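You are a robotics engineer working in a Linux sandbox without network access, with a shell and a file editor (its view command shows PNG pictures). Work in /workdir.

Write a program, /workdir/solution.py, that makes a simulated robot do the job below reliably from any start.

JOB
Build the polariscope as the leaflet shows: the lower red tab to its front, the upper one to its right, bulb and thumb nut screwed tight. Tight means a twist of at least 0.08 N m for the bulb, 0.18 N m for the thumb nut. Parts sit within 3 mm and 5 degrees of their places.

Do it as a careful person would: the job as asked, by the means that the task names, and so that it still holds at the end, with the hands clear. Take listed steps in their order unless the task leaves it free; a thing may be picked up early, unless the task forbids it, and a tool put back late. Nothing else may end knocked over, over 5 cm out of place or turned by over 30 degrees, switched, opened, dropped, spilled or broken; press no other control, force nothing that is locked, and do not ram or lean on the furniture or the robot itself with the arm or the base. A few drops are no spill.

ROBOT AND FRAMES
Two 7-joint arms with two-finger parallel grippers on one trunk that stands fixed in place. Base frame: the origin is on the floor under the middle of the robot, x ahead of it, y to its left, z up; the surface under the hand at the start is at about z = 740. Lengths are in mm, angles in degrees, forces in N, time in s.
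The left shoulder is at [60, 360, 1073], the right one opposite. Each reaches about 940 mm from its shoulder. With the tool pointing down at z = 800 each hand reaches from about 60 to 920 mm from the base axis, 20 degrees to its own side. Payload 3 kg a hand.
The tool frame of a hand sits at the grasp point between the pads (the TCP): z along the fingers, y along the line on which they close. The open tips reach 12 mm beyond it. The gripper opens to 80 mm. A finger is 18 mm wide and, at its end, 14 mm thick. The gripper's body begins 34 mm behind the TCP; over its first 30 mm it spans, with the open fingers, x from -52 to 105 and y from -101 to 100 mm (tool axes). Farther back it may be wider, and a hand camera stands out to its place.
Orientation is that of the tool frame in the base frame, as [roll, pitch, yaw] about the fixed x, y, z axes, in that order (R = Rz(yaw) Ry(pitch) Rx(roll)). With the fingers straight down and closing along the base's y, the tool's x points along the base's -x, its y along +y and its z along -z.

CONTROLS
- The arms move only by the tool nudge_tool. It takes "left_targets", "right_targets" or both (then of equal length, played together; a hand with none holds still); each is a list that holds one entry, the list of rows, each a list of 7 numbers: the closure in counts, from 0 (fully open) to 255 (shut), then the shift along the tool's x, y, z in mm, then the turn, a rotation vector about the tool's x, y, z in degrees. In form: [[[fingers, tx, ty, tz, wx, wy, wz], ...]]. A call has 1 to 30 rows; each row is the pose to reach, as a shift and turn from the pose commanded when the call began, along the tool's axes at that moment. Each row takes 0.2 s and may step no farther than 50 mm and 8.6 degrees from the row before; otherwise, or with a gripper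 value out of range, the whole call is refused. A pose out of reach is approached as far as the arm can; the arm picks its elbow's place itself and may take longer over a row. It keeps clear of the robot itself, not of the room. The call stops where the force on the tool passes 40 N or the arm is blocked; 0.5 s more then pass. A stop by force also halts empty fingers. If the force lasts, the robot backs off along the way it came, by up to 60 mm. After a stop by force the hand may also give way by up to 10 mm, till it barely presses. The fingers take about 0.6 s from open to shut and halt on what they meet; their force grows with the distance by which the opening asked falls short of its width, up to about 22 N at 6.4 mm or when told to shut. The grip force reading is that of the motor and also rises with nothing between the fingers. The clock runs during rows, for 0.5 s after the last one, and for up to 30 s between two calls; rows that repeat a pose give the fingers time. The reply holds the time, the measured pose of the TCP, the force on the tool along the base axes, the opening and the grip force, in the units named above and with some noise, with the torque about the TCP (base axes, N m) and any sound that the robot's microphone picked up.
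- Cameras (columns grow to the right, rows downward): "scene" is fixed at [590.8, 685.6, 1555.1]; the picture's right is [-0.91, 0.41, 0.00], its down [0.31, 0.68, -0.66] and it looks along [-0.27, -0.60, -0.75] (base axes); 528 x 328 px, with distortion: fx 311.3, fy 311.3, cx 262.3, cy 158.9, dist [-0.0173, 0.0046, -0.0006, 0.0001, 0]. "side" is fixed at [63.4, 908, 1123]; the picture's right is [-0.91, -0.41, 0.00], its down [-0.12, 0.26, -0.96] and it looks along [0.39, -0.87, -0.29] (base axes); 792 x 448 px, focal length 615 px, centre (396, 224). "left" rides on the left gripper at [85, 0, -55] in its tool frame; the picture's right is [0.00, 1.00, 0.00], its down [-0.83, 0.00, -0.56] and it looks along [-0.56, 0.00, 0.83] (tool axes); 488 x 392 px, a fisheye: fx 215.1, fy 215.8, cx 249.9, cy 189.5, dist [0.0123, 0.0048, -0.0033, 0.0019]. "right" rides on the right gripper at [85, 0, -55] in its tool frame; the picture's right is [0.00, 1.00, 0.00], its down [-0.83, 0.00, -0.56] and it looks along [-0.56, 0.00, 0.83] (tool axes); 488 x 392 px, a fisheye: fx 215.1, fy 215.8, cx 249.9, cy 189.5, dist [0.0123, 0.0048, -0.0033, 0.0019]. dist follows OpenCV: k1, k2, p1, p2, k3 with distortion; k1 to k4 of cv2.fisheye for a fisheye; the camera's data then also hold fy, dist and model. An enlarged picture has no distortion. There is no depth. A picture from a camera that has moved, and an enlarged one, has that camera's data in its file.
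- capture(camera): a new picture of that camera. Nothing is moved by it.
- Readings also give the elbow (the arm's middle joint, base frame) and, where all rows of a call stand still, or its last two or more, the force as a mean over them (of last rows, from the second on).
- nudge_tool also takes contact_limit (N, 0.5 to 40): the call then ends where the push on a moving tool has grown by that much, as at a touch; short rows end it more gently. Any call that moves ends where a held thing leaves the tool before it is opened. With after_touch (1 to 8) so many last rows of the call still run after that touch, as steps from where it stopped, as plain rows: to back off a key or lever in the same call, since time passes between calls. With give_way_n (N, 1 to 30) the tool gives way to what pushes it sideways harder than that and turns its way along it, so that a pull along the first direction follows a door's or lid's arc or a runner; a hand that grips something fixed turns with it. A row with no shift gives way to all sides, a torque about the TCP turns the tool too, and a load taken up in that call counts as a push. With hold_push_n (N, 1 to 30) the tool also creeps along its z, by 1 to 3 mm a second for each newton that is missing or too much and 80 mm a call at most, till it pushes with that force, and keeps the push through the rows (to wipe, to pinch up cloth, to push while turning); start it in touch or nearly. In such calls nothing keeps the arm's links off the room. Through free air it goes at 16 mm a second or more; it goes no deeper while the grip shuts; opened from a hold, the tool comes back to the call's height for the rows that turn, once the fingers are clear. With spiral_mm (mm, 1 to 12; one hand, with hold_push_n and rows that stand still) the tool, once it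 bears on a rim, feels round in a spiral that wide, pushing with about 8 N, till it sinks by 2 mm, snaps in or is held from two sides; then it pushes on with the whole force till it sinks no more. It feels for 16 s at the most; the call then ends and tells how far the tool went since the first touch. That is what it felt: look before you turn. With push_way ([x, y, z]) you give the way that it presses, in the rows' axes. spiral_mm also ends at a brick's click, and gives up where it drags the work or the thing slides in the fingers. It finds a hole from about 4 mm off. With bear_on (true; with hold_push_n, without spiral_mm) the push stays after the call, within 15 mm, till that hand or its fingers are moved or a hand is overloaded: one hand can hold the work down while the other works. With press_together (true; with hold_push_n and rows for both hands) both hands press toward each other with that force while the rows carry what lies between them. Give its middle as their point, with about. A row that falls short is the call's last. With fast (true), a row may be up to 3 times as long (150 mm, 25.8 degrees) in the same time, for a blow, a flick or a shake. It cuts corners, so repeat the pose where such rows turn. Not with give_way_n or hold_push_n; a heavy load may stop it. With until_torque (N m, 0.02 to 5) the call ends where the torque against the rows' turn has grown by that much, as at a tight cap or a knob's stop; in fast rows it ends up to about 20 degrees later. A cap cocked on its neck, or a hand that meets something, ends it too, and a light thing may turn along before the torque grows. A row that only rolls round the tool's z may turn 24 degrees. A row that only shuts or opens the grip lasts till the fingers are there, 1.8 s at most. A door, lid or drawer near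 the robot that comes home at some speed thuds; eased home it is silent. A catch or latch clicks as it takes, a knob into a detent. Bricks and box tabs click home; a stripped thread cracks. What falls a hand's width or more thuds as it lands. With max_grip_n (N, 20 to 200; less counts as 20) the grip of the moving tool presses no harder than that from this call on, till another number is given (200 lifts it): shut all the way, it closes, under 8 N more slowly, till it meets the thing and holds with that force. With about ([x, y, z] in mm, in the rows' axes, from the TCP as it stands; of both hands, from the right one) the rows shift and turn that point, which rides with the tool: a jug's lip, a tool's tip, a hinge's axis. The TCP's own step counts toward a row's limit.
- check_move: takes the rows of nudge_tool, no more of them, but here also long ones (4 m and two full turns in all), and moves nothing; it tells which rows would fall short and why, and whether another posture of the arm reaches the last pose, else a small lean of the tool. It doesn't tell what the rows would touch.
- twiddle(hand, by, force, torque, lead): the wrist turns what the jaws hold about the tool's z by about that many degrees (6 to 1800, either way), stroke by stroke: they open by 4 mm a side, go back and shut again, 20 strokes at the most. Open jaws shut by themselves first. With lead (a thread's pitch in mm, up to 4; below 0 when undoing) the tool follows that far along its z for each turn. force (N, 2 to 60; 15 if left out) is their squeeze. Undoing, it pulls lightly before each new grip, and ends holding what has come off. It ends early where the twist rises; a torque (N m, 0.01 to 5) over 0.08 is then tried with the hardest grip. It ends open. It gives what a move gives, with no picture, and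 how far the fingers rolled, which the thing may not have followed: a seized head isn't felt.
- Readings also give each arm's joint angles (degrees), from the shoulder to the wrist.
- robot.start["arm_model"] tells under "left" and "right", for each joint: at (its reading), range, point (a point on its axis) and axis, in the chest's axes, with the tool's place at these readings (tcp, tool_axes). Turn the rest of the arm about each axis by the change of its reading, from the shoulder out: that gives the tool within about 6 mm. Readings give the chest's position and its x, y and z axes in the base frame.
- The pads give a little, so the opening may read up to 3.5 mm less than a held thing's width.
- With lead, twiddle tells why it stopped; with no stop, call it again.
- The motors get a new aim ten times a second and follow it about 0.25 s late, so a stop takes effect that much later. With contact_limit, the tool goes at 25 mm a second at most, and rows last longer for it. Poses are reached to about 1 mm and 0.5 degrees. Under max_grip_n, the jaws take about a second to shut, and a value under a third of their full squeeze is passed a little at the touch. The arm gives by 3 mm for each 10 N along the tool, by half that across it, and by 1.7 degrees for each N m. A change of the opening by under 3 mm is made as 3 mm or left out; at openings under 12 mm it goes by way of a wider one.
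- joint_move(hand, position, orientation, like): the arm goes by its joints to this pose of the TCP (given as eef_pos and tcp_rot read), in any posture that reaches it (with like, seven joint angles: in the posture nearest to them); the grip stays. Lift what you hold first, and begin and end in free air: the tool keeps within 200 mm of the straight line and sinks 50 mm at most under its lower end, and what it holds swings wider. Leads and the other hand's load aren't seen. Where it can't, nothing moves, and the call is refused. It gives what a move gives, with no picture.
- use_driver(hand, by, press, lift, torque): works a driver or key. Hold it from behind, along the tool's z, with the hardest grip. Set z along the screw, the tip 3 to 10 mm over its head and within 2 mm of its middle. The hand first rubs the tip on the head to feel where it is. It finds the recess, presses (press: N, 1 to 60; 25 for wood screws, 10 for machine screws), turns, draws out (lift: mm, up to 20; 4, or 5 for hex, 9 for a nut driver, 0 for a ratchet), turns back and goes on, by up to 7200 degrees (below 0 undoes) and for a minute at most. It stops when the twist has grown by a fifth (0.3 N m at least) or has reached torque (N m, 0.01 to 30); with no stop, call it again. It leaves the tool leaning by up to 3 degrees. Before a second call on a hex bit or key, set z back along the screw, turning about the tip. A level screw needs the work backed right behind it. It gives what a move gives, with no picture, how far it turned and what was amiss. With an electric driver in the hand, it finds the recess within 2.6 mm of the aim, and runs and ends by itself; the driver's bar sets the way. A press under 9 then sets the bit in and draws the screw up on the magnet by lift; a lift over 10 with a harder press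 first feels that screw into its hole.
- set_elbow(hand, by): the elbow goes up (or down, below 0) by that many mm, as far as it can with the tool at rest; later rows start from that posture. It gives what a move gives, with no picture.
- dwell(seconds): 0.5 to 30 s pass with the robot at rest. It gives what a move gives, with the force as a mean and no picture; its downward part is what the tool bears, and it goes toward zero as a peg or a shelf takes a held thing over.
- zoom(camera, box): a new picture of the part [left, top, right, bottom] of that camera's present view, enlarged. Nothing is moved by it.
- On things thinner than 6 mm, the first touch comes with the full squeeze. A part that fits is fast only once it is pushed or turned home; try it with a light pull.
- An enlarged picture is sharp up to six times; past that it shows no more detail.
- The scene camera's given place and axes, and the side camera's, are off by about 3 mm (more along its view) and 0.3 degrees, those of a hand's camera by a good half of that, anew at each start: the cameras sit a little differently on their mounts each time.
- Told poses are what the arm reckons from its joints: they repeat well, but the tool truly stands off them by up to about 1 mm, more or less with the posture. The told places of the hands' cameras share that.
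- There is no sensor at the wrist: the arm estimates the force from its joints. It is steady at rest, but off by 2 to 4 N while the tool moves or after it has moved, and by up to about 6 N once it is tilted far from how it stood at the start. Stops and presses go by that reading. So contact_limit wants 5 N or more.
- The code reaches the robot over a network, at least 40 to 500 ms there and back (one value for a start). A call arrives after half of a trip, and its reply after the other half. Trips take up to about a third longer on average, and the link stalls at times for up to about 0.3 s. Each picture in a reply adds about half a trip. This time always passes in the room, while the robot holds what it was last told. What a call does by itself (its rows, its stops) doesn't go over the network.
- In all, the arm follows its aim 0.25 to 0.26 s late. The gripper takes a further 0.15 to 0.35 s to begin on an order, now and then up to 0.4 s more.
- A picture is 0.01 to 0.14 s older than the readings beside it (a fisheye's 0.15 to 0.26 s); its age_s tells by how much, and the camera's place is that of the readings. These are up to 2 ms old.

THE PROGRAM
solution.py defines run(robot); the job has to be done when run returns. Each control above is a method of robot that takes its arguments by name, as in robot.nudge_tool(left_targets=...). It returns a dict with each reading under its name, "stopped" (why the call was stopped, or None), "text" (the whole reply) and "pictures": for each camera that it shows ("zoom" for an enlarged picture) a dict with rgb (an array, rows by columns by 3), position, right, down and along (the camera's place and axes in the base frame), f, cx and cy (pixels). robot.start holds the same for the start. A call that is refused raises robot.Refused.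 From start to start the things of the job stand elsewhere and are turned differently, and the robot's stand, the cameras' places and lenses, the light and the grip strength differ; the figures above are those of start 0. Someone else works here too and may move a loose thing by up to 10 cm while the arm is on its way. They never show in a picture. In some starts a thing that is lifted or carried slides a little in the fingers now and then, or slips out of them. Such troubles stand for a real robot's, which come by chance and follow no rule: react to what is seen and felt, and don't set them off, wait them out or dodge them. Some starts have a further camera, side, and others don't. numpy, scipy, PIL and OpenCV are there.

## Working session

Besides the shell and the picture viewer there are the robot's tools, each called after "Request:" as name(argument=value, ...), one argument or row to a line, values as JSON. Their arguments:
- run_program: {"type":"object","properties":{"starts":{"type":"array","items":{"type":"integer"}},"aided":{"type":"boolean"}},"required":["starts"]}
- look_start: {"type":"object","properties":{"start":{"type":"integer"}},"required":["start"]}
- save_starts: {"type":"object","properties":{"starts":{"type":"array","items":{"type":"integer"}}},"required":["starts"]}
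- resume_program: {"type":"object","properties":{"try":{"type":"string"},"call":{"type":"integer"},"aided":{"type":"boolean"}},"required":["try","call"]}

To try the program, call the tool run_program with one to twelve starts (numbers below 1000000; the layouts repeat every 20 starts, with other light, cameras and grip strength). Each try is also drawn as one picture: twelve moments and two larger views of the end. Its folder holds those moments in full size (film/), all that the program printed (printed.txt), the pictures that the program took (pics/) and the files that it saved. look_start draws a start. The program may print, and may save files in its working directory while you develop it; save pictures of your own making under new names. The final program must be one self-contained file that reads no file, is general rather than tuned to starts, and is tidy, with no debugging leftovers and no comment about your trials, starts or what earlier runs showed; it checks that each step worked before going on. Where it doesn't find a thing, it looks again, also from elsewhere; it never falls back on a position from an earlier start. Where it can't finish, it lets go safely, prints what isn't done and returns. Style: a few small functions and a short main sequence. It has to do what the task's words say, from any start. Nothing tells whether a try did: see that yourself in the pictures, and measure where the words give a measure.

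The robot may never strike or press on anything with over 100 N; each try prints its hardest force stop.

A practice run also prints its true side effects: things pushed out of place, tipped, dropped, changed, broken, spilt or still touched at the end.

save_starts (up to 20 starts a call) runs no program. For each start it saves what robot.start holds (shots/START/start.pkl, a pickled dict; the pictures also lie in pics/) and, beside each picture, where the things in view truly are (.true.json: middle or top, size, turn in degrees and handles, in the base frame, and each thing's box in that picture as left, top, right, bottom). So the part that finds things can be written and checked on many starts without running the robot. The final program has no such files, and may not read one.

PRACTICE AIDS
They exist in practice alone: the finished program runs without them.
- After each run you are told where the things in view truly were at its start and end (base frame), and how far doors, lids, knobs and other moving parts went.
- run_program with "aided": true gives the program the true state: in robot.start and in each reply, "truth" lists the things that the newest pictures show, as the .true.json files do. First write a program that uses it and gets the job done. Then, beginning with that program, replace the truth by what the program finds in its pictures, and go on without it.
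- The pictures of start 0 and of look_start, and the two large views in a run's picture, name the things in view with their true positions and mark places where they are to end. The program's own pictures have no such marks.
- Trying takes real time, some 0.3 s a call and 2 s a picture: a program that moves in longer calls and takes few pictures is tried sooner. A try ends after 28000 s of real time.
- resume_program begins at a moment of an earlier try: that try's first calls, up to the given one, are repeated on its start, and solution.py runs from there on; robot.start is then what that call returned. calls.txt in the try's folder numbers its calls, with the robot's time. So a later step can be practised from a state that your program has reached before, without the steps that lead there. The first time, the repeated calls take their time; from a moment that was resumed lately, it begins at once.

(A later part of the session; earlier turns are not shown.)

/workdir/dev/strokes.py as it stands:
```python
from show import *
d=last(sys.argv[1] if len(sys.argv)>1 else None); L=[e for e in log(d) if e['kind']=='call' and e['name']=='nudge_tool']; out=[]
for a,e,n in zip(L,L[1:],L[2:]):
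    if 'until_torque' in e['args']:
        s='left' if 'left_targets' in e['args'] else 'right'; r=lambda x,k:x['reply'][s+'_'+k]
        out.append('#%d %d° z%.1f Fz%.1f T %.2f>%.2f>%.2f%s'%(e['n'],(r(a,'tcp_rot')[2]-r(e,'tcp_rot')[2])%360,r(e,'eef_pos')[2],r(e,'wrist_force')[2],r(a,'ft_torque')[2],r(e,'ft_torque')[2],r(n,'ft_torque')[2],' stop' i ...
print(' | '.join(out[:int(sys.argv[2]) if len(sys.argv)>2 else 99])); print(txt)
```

```bash
cd /workdir; python3 dev/show.py t - 90 | cut -c1-170; python3 dev/strokes.py 17; python3 dev/show.py r - 8 48
```

```text
runs/021_start17
   #91 r 28 {'until_torque': 0.17} [494.4, -29.8, 814.0] F [-0.7, -1.0, -0.6] Tz -0.06 o 25.7 stopped in row 2 (right hand): the torque grew by the amount asked; th
   #96 r 28 {'until_torque': 0.17} [494.6, -29.7, 814.7] F [-1.1, -3.1, -0.6] Tz 0.02 o 25.0 stopped in row 2 (right hand): the torque grew by the amount asked; th
  f7 #99 BULB s0.90 d[ 0.1  0.2 -0. ] r[ 0.  -0.1 -0. ] err[-0.4  0.4 -0.3]
#99 t236 install lamp housing
  f8 #102 HOUSING s0.86 d[ 1.   0.6 -0.8] r[0.1 0.1 0. ] err[-0.6 -0.1 -0.8]
  f9 #109 BASE s0.79 d[-0.7 -0.9 -0.2] r[-0.   0.  -0.2] err[-1.3  0.  -0.6]
  f10 #110 HOUSING s0.87 d[0.3 0.2 0.6] r[ 0.4  0.3 -0. ] err[-1.   0.7 -0.2]
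  f11 #110 HOUSING s0.87 d[0.3 0.2 0.6] r[ 0.4  0.3 -0. ] err[-1.   0.7 -0.2]
  f12 #116 HOUSING s0.88 d[ 0.   0.2 -0.1] r[ 0.3  0.2 -0. ] err[-0.9 -0.3 -0.8]
#116 t271 install diffuser
  f13 #118 DIFFUSER s0.80 d[ 1.2  0.3 -0.3] r[0.1 0.1 0. ] err[-0.7  0.4 -0.3]
  f14 #125 HOUSING s0.85 d[-0.1  0.2  0.2] r[ 0. -0.  0.] err[-1.  -0.1 -0.6]
  f15 #126 DIFFUSER s0.78 d[-0.2  0.4 -0.9] r[ 0.3  0.2 -0. ] err[-1.2  0.5 -0.8]
  f16 #126 DIFFUSER s0.78 d[-0.2  0.4 -0.9] r[ 0.3  0.2 -0. ] err[-1.2  0.5 -0.8]
  f17 #132 DIFFUSER s0.80 d[-0.   0.   0.1] r[ 0.3  0.2 -0. ] err[-0.1  0.4 -0.5]
#132 t298 install lower filter
  f18 #135 FILTER s0.74 d[-0.5  1.3 -0.6] r[0.  0.1 0.7] err[ 0.2  0.9 -0.6]
  f19 #142 DIFFUSER s0.68 d[0.2 0.7 0.1] r[-0. -0.  0.] err[ 0.   1.1 -0.4]
  f20 #143 FILTER s0.74 d[-0.1  0.   0.2] r[ 0.2 -0.   0.7] err[-0.4  0.8 -0.3]
  f21 #143 FILTER s0.75 d[-0.1  0.   0.2] r[ 0.2 -0.1  0.8] err[-0.4  0.8 -0.3]
  f22 #149 FILTER s0.81 d[ 0.  -0.3 -0.2] r[0.1 0.1 0.7] err[-0.5  1.2 -1. ]
#149 t334 install stage
  f23 #152 FLAT_RING_SHAPE s0.85 d[ 1.4 -0.4 -0.5] r[0. 0. 0.] err[-0.4 -0.3 -0.5]
  f24 #159 FILTER s0.80 d[-0.1 -0.7  0.1] r[-0.1 -0.1 -1.8] err[-0.6  0.4 -0.9]
  f25 #160 FLAT_RING_SHAPE s0.89 d[-0.2  0.2 -0. ] r[ 0.1  0.2 -0. ] err[-0.1  0.1 -0.7]
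  f26 #160 FLAT_RING_SHAPE s0.89 d[-0.2  0.2 -0. ] r[ 0.2  0.2 -0. ] err[-0.1  0.1 -0.7]
  f27 #166 FLAT_RING_SHAPE s0.91 d[0.  0.2 0.4] r[0.2 0.5 0. ] err[ 0.  -0.  -0.6]
#166 t368 install rod
  f28 #170 ROD s0.63 d[-0.2  0.4 -0.2] r[0. 0. 0.] err[ 0.2  1.  -0.2]
  f29 #177 BASE s0.78 d[1.  0.6 0.2] r[-0.  -0.1  0.1] err[-0.3  0.6 -0.5]
  f30 #178 ROD s0.70 d[-0.   1.6 -0.4] r[0.4 1.2 0. ] err[0.  1.9 0.2]
  f31 #178 ROD s0.79 d[-0.3  1.5 -0.1] r[ 0.4  1.7 -1.1] err[-0.2  1.8  0.5]
  f32 #184 ROD s0.92 d[-0.5 -0.9  0.4] r[ 0.1  0.  -0. ] err[-0.7  0.2  0.3]
#184 t409 install column
  f33 #187 COLUMN s0.88 d[ 0.5 -0.  -0.4] r[-0.1 -0.   0.3] err[-0.2  0.2 -0.4]
  f34 #194 BASE s0.66 d[ 0.7 -0.7 -1.2] r[0.  0.  0.1] err[ 0.3 -0.  -1.7]
  f35 #195 COLUMN s0.90 d[ 0.  -0.1 -0.1] r[-0.  -0.2  0. ] err[ 0.3  0.8 -0.9]
  f36 #195 COLUMN s0.90 d[ 0.  -0.1 -0. ] r[-0.  -0.3  0. ] err[ 0.3  0.8 -0.8]
  f37 #201 COLUMN s0.82 d[-1.  -0.3  0.2] r[-0.1 -0.  -0. ] err[-0.4  0.2 -0.3]
#201 t439 install filter arm
  f38 #205 ARM s0.86 d[ 1.6 -0.4 -0.7] r[ 0.   0.  -0.3] err[ 0.2  0.4 -0.7]
  f39 #213 COLUMN s0.82 d[-0.3 -0.5 -0.3] r[ 0.1  0.1 -0.2] err[-0.7 -0.2 -0.6]
  f40 #214 ARM s0.80 d[ 0.4 -0.2 -0.4] r[-0.   0.4 -0.1] err[-0.3 -0.7 -0.8]
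  f41 #214 ARM s0.81 d[ 0.4 -0.3 -0.4] r[-0.1  0.4 -0.1] err[-0.3 -0.8 -0.8]
  f42 #220 ARM s0.80 d[-1.9  0.3  0.2] r[ 0.2 -1.5 -0.2] err[-0.8 -0.2  2.1]
#220 t484 install thumb nut
  f43 #223 NUT s0.54 d[-1.   0.4 -0.7] r[-0.  0.  0.] err[-0.7  0.2 -0.7]
  f44 #230 ARM s0.70 d[ 0.5  0.6 -0. ] r[ 0.  -0.   0.5] err[-0.3  0.5  2.1]
  f45 #231 NUT s0.46 d[ 0.7  0.3 -0.3] r[-0.1  0.9  0. ] err[ 0.3  0.8 -1. ]
  f46 #231 NUT s0.49 d[ 0.3 -0.   0.1] r[-0.4  3.1  0.1] err[-0.1  0.5 -0.6]
#235 t515 screw right thumb nut
   #251 r 28 {'until_torque': 0.25} [562.4, -29.7, 960.2] F [0.3, 0.5, -1.0] Tz 0.1 o 25.0 stopped in row 18 (right hand): the torque grew by the amount asked; t
   #306 r 28 {'until_torque': 0.25} [563.2, -29.3, 956.0] F [1.0, -0.5, -0.9] Tz -0.01 o 25.4 stopped in row 2 (right hand): the torque grew by the amount asked; th
   #311 r 28 {'until_torque': 0.25} [563.5, -29.7, 955.8] F [0.5, -0.9, -0.7] Tz 0.04 o 25.0 stopped in row 6 (right hand): the torque grew by the amount asked; th
   #316 r 28 {'until_torque': 0.25} [563.4, -29.5, 956.1] F [-0.1, -1.4, 0.2] Tz 0.02 o 25.0 stopped in row 6 (right hand): the torque grew by the amount asked; th
   #321 r 28 {'until_torque': 0.25} [562.8, -28.5, 956.5] F [2.2, -1.2, -1.2] Tz 0.08 o 25.0 stopped in row 6 (right hand): the torque grew by the amount asked; th
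   #326 r 28 {'until_torque': 0.25} [563.6, -29.6, 955.3] F [0.0, -0.9, -2.1] Tz 0.03 o 25.0 stopped in row 6 (right hand): the torque grew by the amount asked; th
   #331 r 28 {'until_torque': 0.25} [563.5, -29.0, 956.4] F [1.2, -1.3, -1.5] Tz -0.05 o 25.4 stopped in row 2 (right hand): the torque grew by the amount asked; th
   #336 r 28 {'until_torque': 0.25} [563.7, -29.2, 955.7] F [-0.6, -0.6, -0.2] Tz 0.15 o 25.0 stopped in row 6 (right hand): the torque grew by the amount asked; th
   #341 r 28 {'until_torque': 0.25} [562.9, -29.0, 956.3] F [-0.4, -0.9, -1.1] Tz 0.16 o 25.4 stopped in row 12 (right hand): the torque grew by the amount asked; t
   #346 r 28 {'until_torque': 0.25} [563.2, -29.8, 956.2] F [0.8, -0.6, -1.5] Tz 0.04 o 25.0 stopped in row 11 (right hand): the torque grew by the amount asked; t
   #351 r 28 {'until_torque': 0.25} [562.9, -29.9, 955.3] F [-0.1, -1.0, -0.4] Tz 0.05 o 25.0 stopped in row 6 (right hand): the torque grew by the amount asked; th
   #356 r 28 {'until_torque': 0.25} [563.0, -29.4, 955.8] F [0.4, -1.3, -1.8] Tz 0.1 o 25.0 stopped in row 6 (right hand): the torque grew by the amount asked; th
   #361 r 28 {'until_torque': 0.25} [563.5, -29.4, 956.3] F [1.3, -0.9, -0.3] Tz 0.04 o 25.4 stopped in row 7 (right hand): the torque grew by the amount asked; th
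   #366 r 28 {'until_torque': 0.25} [563.3, -29.5, 956.4] F [0.6, -0.3, 0.9] Tz 0.05 o 25.4 stopped in row 3 (right hand): the torque grew by the amount asked; th
   #371 r 28 {'until_torque': 0.25} [563.0, -28.6, 956.2] F [0.1, -1.4, -0.4] Tz 0.1 o 25.0 stopped in row 6 (right hand): the torque grew by the amount asked; th
   #376 r 28 {'until_torque': 0.25} [563.0, -30.0, 956.2] F [0.4, -0.2, -1.4] Tz 0.08 o 25.0 stopped in row 6 (right hand): the torque grew by the amount asked; th
   #381 r 28 {'until_torque': 0.25} [562.6, -31.0, 956.2] F [1.2, -0.7, -1.7] Tz 0.15 o 25.0 stopped in row 11 (right hand): the torque grew by the amount asked; t
   #386 r 28 {'until_torque': 0.25} [563.5, -29.2, 955.1] F [0.2, 0.4, -1.4] Tz 0.08 o 25.4 stopped in row 3 (right hand): the torque grew by the amount asked; th
   #391 r 28 {'until_torque': 0.25} [563.7, -29.1, 956.0] F [-0.3, -0.1, -2.2] Tz 0.09 o 25.4 stopped in row 3 (right hand): the torque grew by the amount asked; th
  f47 #394 NUT s0.54 d[ 1.6 -1.3  1. ] r[-1.1 -2.6  0. ] err[ 1.3 -0.4  0. ]
  TROUBLE it sits 3.0 mm off, leaning by 2.9 and turned by 0.0 degrees
#41 165° z821.6 Fz0.5 T 0.19>0.18>0.10 | #46 165° z820.0 Fz1.1 T 0.09>0.10>0.08 | #51 24° z820.6 Fz-1.4 T -0.03>0.09>0.09 stop | #56 165° z818.2 Fz-0.2 T 0.14>-0.03>-0.03 | #61 165° z817.1 Fz-0.7 T 0.03>0.05>0.07 | #66 164° z816.0 Fz-0.4 T 0.15>0.18>0.19 | #71 164° z815.1 Fz-1.6 T 0.07>0.15>0.13 | #76 29° z813.8 Fz0.1 T -0.02>0.16>0.15 stop | #81 16° z814.6 Fz-0.3 T -0.01>0.03>0.04 stop | #86 22° z814.7 Fz-1.3 T 0.05>-0.05>0.04 stop | #91 3° z814.0 Fz-0.6 T 0.02>-0.06>0.00 stop | #96 3° z814.7 Fz-0.6 T -0.04>0.02>0.06 stop | #241 165° z960.9 Fz-2.2 T 0.09>0.04>0.06 | #246 165° z960.8 Fz0.0 T 0.08>-0.01>-0.03 | #251 98° z960.2 Fz-1.0 T -0.12>0.10>0.12 stop | #256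 165° z960.1 Fz-0.8 T 0.11>0.04>0.09 | #261 164° z958.2 Fz-0.8 T 0.06>0.00>0.00 | #266 164° z959.3 Fz-1.3 T -0.05>0.10>0.07 | #271 165° z958.1 Fz-1.4 T 0.02>0.06>0.12 | #276 164° z957.6 Fz0.5 T 0.10>0.02>0.02 | #281 164° z956.7 Fz-2.0 T 0.08>0.11>0.08 | #286 165° z956.9 Fz-1.0 T 0.08>0.06>0.10 | #291 164° z956.0 Fz-1.6 T 0.01>0.17>0.15 | #296 165° z956.1 Fz-1.5 T 0.03>0.01>0.01 | #301 165° z955.4 Fz-1.0 T 0.17>0.08>0.04 | #306 3° z956.0 Fz-0.9 T 0.03>-0.01>0.09 stop | #311 23° z955.8 Fz-0.7 T 0.18>0.04>0.05 stop | #316 21° z956.1 Fz0.2 T 0.07>0.02>-0.02 stop | #321 23° z956.5 Fz-1.2 T 0.08>0.08>0.08 stop | #326 25° z955.3 Fz-2.1 T 0.21>0.03>0.07 stop | #331 3° z956.4 Fz-1.5 T -0.05>-0.05>0.08 stop | #336 23° z955.7 Fz-0.2 T 0.09>0.15>0.14 stop | #341 63° z956.3 Fz-1.1 T 0.15>0.16>0.18 stop | #346 55° z956.2 Fz-1.5 T 0.12>0.04>0.02 stop | #351 23° z955.3 Fz-0.4 T 0.06>0.05>0.07 stop | #356 24° z955.8 Fz-1.8 T 0.03>0.10>0.09 stop | #361 30° z956.3 Fz-0.3 T 0.14>0.04>0.09 stop | #366 9° z956.4 Fz0.9 T 0.08>0.05>0.15 stop | #371 24° z956.2 Fz-0.4 T 0.05>0.10>0.12 stop | #376 25° z956.2 Fz-1.4 T 0.15>0.08>0.08 stop | #381 54° z956.2 Fz-1.7 T 0.12>0.15>0.15 stop | #386 5° z955.1 Fz-1.4 T 0.11>0.08>0.16 stop | #391 4° z956.0 Fz-2.2 T 0.09>0.09>0.17 stop
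stopped in row 3 (right hand): the torque grew by the amount asked; the commanded pose is now the measured one
```

View /workdir/pics/sheet.png

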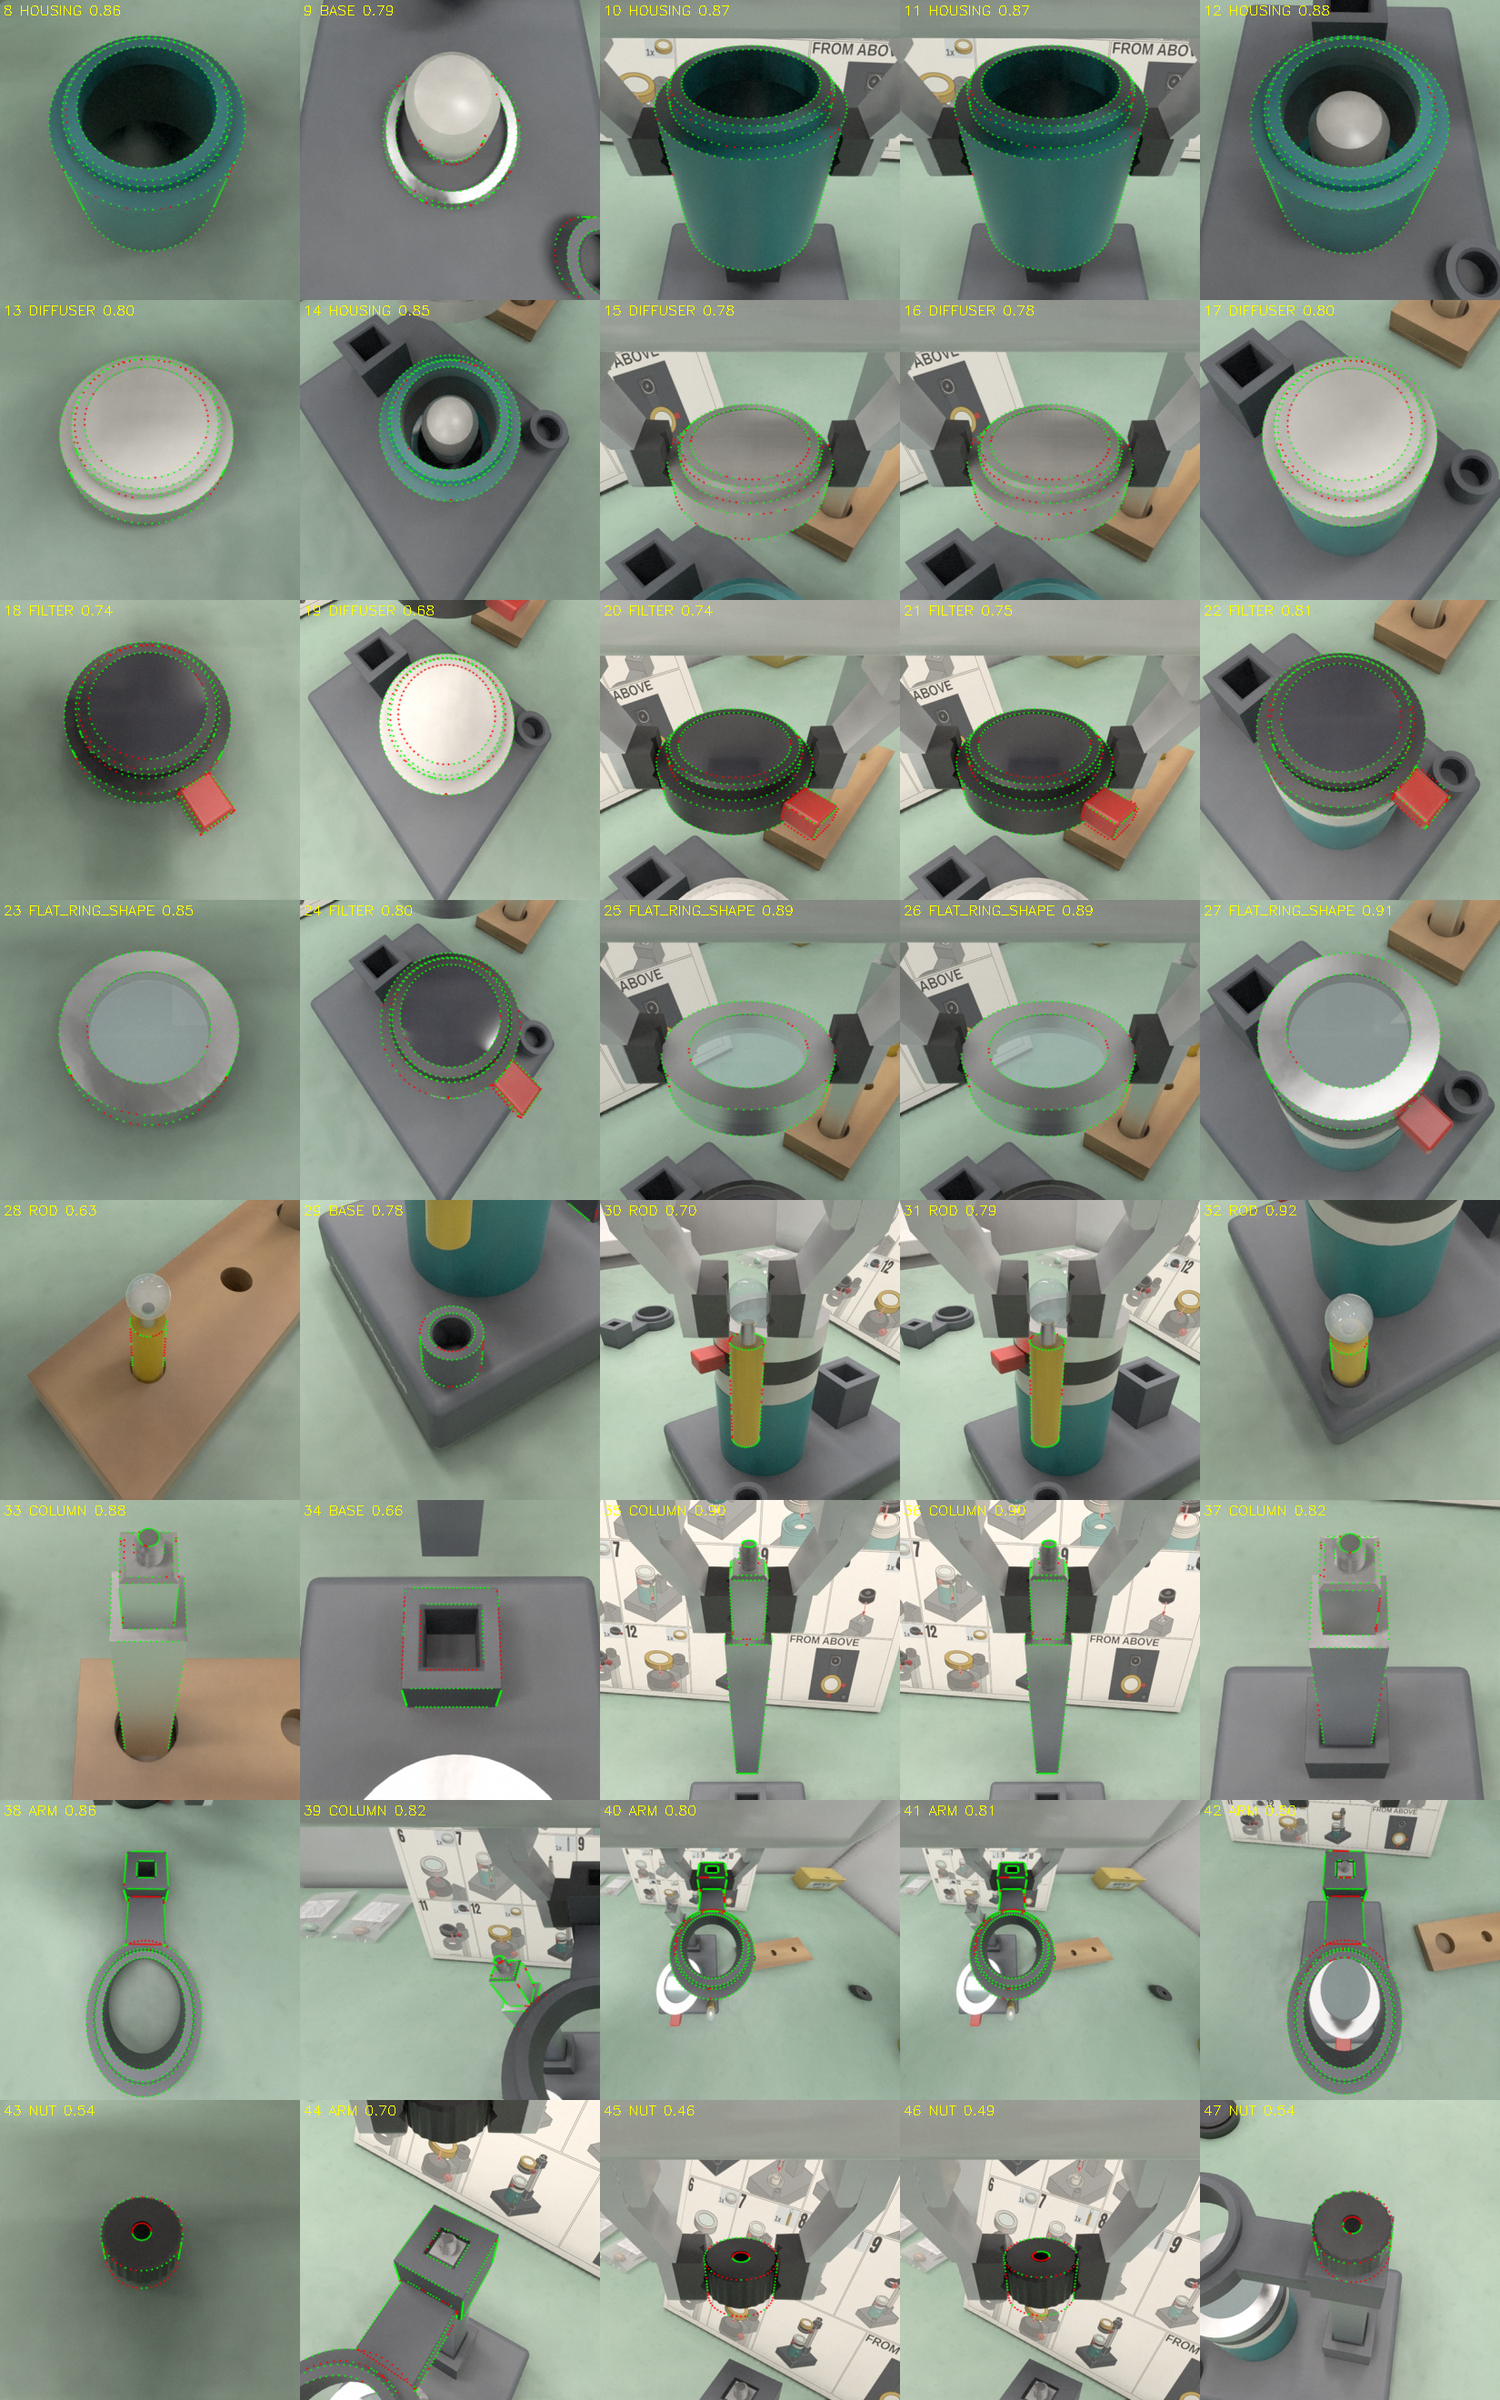

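```bash
cd /workdir; grep -h -i twiddle runs/0{07,08,09,10,11,12,13,16}*/calls.txt | cut -c1-200 | head -20; for d in runs/009_start17 runs/010_start17 runs/011_start17; do echo $d; cut -c1-260 $d/printed.txt | tail -14; done; python3 dev/show.py s - 43 45 47
```

```text
47 140.9 s twiddle
47 79.2 s twiddle
50 90.4 s twiddle
53 102.0 s twiddle
56 125.7 s twiddle
59 179.0 s twiddle
62 192.2 s twiddle
47 140.9 s twiddle
49 166.0 s twiddle
52 179.9 s twiddle
55 193.2 s twiddle
58 206.3 s twiddle
61 219.6 s twiddle
64 233.2 s twiddle
67 247.0 s twiddle
70 261.0 s twiddle
73 271.7 s twiddle
76 284.2 s twiddle
47 140.9 s twiddle
50 160.9 s twiddle
runs/009_start17
twiddle {'by': 120, 'force': 15, 'torque': 0.12, 'lead': 2.8} 206.3 [494.9, -29.5, 815.2] [180.0, 0.0, -125.6] F [0.1, -1.1, -1.6] T [0.2, 0.09, 0.09] open 39.4 0.0 the twist at the wrist rose to the torque asked for ['fingers rolled: 2.0', 'strokes: 2', 'stop
    [(-133.0, [775.0, 827.0])]
twiddle {'by': 120, 'force': 15, 'torque': 0.16, 'lead': 2.8} 219.6 [494.9, -29.4, 815.2] [-180.0, 0.0, -129.6] F [0.5, -0.7, -1.5] T [0.13, 0.06, 0.05] open 39.4 0.0 the twist at the wrist rose to the torque asked for ['fingers rolled: 2.0', 'strokes: 2', 'st
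    [(-138.0, [775.0, 827.0])]
twiddle {'by': 120, 'force': 15, 'torque': 0.2, 'lead': 2.8} 233.2 [494.9, -29.4, 815.2] [180.0, 0.0, -129.9] F [-0.8, -0.9, -0.5] T [0.07, 0.04, 0.03] open 39.4 0.0 the twist at the wrist rose to the torque asked for ['fingers rolled: 2.0', 'strokes: 2', 'sto
    [(-139.0, [775.0, 827.0])]
twiddle {'by': 120, 'force': 15, 'torque': 0.25, 'lead': 2.8} 247.0 [495.0, -29.3, 815.3] [-180.0, 0.0, -133.9] F [0.3, -2.0, -1.0] T [0.26, 0.06, 0.07] open 39.4 0.2 the twist at the wrist rose to the torque asked for ['fingers rolled: 2.0', 'strokes: 2', 'st
    [(-138.0, [775.0, 827.0])]
twiddle {'by': 120, 'force': 15, 'torque': 0.3, 'lead': 2.8} 261.0 [495.1, -29.2, 815.3] [179.9, 0.0, -137.3] F [0.3, -2.0, -0.3] T [0.31, 0.1, 0.11] open 39.4 0.1 the twist at the wrist rose to the torque asked for ['fingers rolled: 2.0', 'strokes: 2', 'stopp
    [(-139.0, [775.0, 827.0])]
twiddle {'by': 120, 'force': 15, 'torque': 0.4, 'lead': 2.8} 271.7 [495.1, -30.1, 814.7] [180.0, 0.0, 120.4] F [0.2, 0.2, -0.3] T [-0.04, 0.02, -0.01] open 39.4 0.0 None ['fingers rolled: 120.0', 'strokes: 2']
    [(-141.0, [775.0, 827.0])]
twiddle {'by': 120, 'force': 15, 'torque': 0.6, 'lead': 2.8} 284.2 [494.3, -28.8, 814.0] [179.9, 0.0, 119.9] F [0.6, -0.5, -0.7] T [0.08, 0.1, 0.01] open 39.4 0.1 None ['fingers rolled: 120.0', 'strokes: 2']
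    [(-141.0, [775.0, 827.0])]
runs/010_start17
lifted 414.6 [376.9, -184.3, 928.3] [-179.9, 0.0, -117.8] F [0.7, 0.6, -1.2] T [0.0, 0.19, -0.01] open 4.7 0.2 stopped in row 4 (right hand): the held thing left the tool; the commanded pose is now the measured one ['hardest press of base, trunk or arm so far:
hover 420.7 [494.9, -29.8, 959.0] [180.0, 0.1, -134.7] F [-0.5, -1.7, 0.2] T [0.24, 0.05, 0.08] open 0.0 19.5 None ['hardest press of base, trunk or arm so far: 49 N', 'stops so far: 6']
down to 939.5 422.9 [494.4, -30.5, 936.0] [179.9, 0.1, -134.7] F [-0.2, -0.6, -0.1] T [0.1, -0.06, 0.15] open 0.0 19.5 None ['hardest press of base, trunk or arm so far: 49 N', 'stops so far: 6']
released 424.5 [494.8, -30.9, 936.2] [179.9, 0.1, -135.1] F [0.3, -0.7, -0.7] T [0.13, 0.01, 0.08] open 69.8 0.1 None ['hardest press of base, trunk or arm so far: 49 N', 'stops so far: 6']
    polarising filter [([490.0, -30.0, 852.0], -90.0, 2, [842.0, 862.0]), ([379.0, -169.0, 749.0], 44.0, 0, [740.0, 757.0])]
resync 433.8 [418.2, -248.0, 1025.3] [179.9, 0.4, -179.6] F [-0.2, -0.6, -1.3] T [0.17, 0.04, 0.01] open 69.8 0.0 stopped in row 7 (right hand): the arm was blocked (forearm on something outside); the commanded pose is now the measured one ['the right forearm 
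resync 434.6 [418.8, -248.6, 1025.8] [180.0, 0.4, -179.6] F [-0.1, -0.8, -1.1] T [0.13, 0.03, 0.01] open 77.6 0.1 stopped in row 1 (right hand): the arm was blocked (forearm on something outside); the commanded pose is now the measured one ['the right forearm 
at pick 441.4 [374.3, -443.9, 753.0] [-180.0, 0.3, -179.5] F [0.0, -2.0, 0.3] T [0.28, -0.02, 0.0] open 77.6 0.0 None ['hardest press of base, trunk or arm so far: 55 N', 'stops so far: 8']
gripped 443.2 [374.4, -443.9, 753.0] [179.9, 0.3, -179.5] F [-0.2, -1.8, 0.3] T [0.29, -0.03, 0.0] open 57.3 24.7 None ['hardest press of base, trunk or arm so far: 55 N', 'stops so far: 8']
lifted 446.8 [374.0, -444.5, 999.8] [-180.0, 0.3, -179.5] F [0.4, -0.2, -3.1] T [0.1, 0.13, -0.13] open 57.3 24.7 None ['hardest press of base, trunk or arm so far: 55 N', 'stops so far: 8']
hover 454.0 [495.1, -30.1, 971.9] [179.8, 0.1, -135.1] F [0.5, -1.6, -1.0] T [0.23, 0.03, 0.14] open 57.3 25.2 None ['hardest press of base, trunk or arm so far: 55 N', 'stops so far: 8']
down to 951.5 456.2 [494.7, -30.3, 949.0] [179.8, 0.1, -135.1] F [-0.5, -0.4, -0.3] T [0.03, -0.05, 0.22] open 57.3 25.1 None ['hardest press of base, trunk or arm so far: 55 N', 'stops so far: 8']
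released 457.4 [494.7, -30.3, 949.0] [179.8, 0.1, -135.1] F [-0.2, -0.5, 0.9] T [0.04, -0.03, 0.21] open 70.2 0.1 None ['hardest press of base, trunk or arm so far: 55 N', 'stops so far: 8']
    magnifier ring [([493.0, -31.0, 872.0], 39.0, 0, [866.0, 878.0])]
runs/011_start17
(-0.40 0.10|-0.28 -0.03 -0.20) (-0.20 0.60|0.12 0.29 0.30) (0.10 -0.20|0.09 -0.21 -0.10) (0.40 -0.30|0.09 -0.21 -0.10) (-0.30 0.50|-0.23 0.19 -0.10) (-0.20 -0.30|0.09 -0.21 -0.10) (0.10 -0.20|0.01 -0.14 -0.10)
  on [-0.4  0.9] [-0.4  0.8] [-0.1  0.7] [-0.1  0.7]
tilt 47.2 elbow [76.2, -336.0, 1398.0] q [19.7, -10.3, 12.4, 147.8, 20.1, 24.1, -33.9] [ 479.6 -100.4 1000.2] None
tilt low 48.3 elbow [153.0, -302.8, 1381.0] q [21.4, 4.9, 13.5, 149.1, 31.2, 7.5, -44.5] [ 480.4 -101.   899.8] None
turn 52.1 elbow [108.2, -325.0, 1394.1] q [19.1, -4.3, 12.5, 134.7, 1.0, 49.2, -139.1] [ 480.1 -100.9 1000.8] None
back 54.8 elbow [-36.1, -344.9, 1385.1] q [-0.1, -31.5, 10.6, 160.3, 7.2, 51.0, -85.5] [ 399.9 -300.7  999.7] None
set_elbow 55.7 elbow [-36.1, -344.9, 1385.1] q [-0.1, -31.5, 10.6, 160.2, 7.1, 51.1, -85.6] [ 399.9 -300.6  999.8] None
 55.7 [399.9, -300.6, 999.8] [-180.0, 0.0, -89.9] F [-0.2, -0.4, -0.8] T [0.16, 0.15, -0.09] open 80.0 0.1 None ['right hand out of reach, approached as far as the arm can: row 1']
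set_elbow 56.5 elbow [-36.1, -344.9, 1385.1] q [-0.1, -31.5, 10.6, 160.2, 7.1, 51.0, -85.6] [ 399.9 -300.6  999.7] None
 56.5 [399.9, -300.6, 999.7] [-180.0, 0.0, -89.9] F [-0.1, -0.2, -0.9] T [0.13, 0.16, -0.09] open 80.0 0.1 None ['right hand out of reach, approached as far as the arm can: row 1']
turn 60.5 elbow [-46.0, -258.1, 1365.1] q [-24.8, -37.4, 36.2, 159.3, 25.8, 55.1, 30.3] [ 400.2 -300.2  999.8] None
joint_move 62.4 elbow [-29.0, -389.8, 1386.2] q [14.5, -31.2, -4.7, 160.5, -3.5, 50.5, 52.8] [ 400.1 -300.7  999.7] None
 62.4 [400.1, -300.7, 999.7] [180.0, 0.3, 139.9] F [0.4, -1.0, 1.2] T [0.1, 0.13, 0.1] open 80.0 0.0 None []
{'stopped': None, 'text': 'right hand would fall short: row 3 (row 3: joint 1 at its end (1 is at the shoulder); short by 211.0 mm and 42.0 degrees; no clear posture reaches the last pose from here)', 'right hand would fall short': 'row 3 (row 3: joint 1 at it
```

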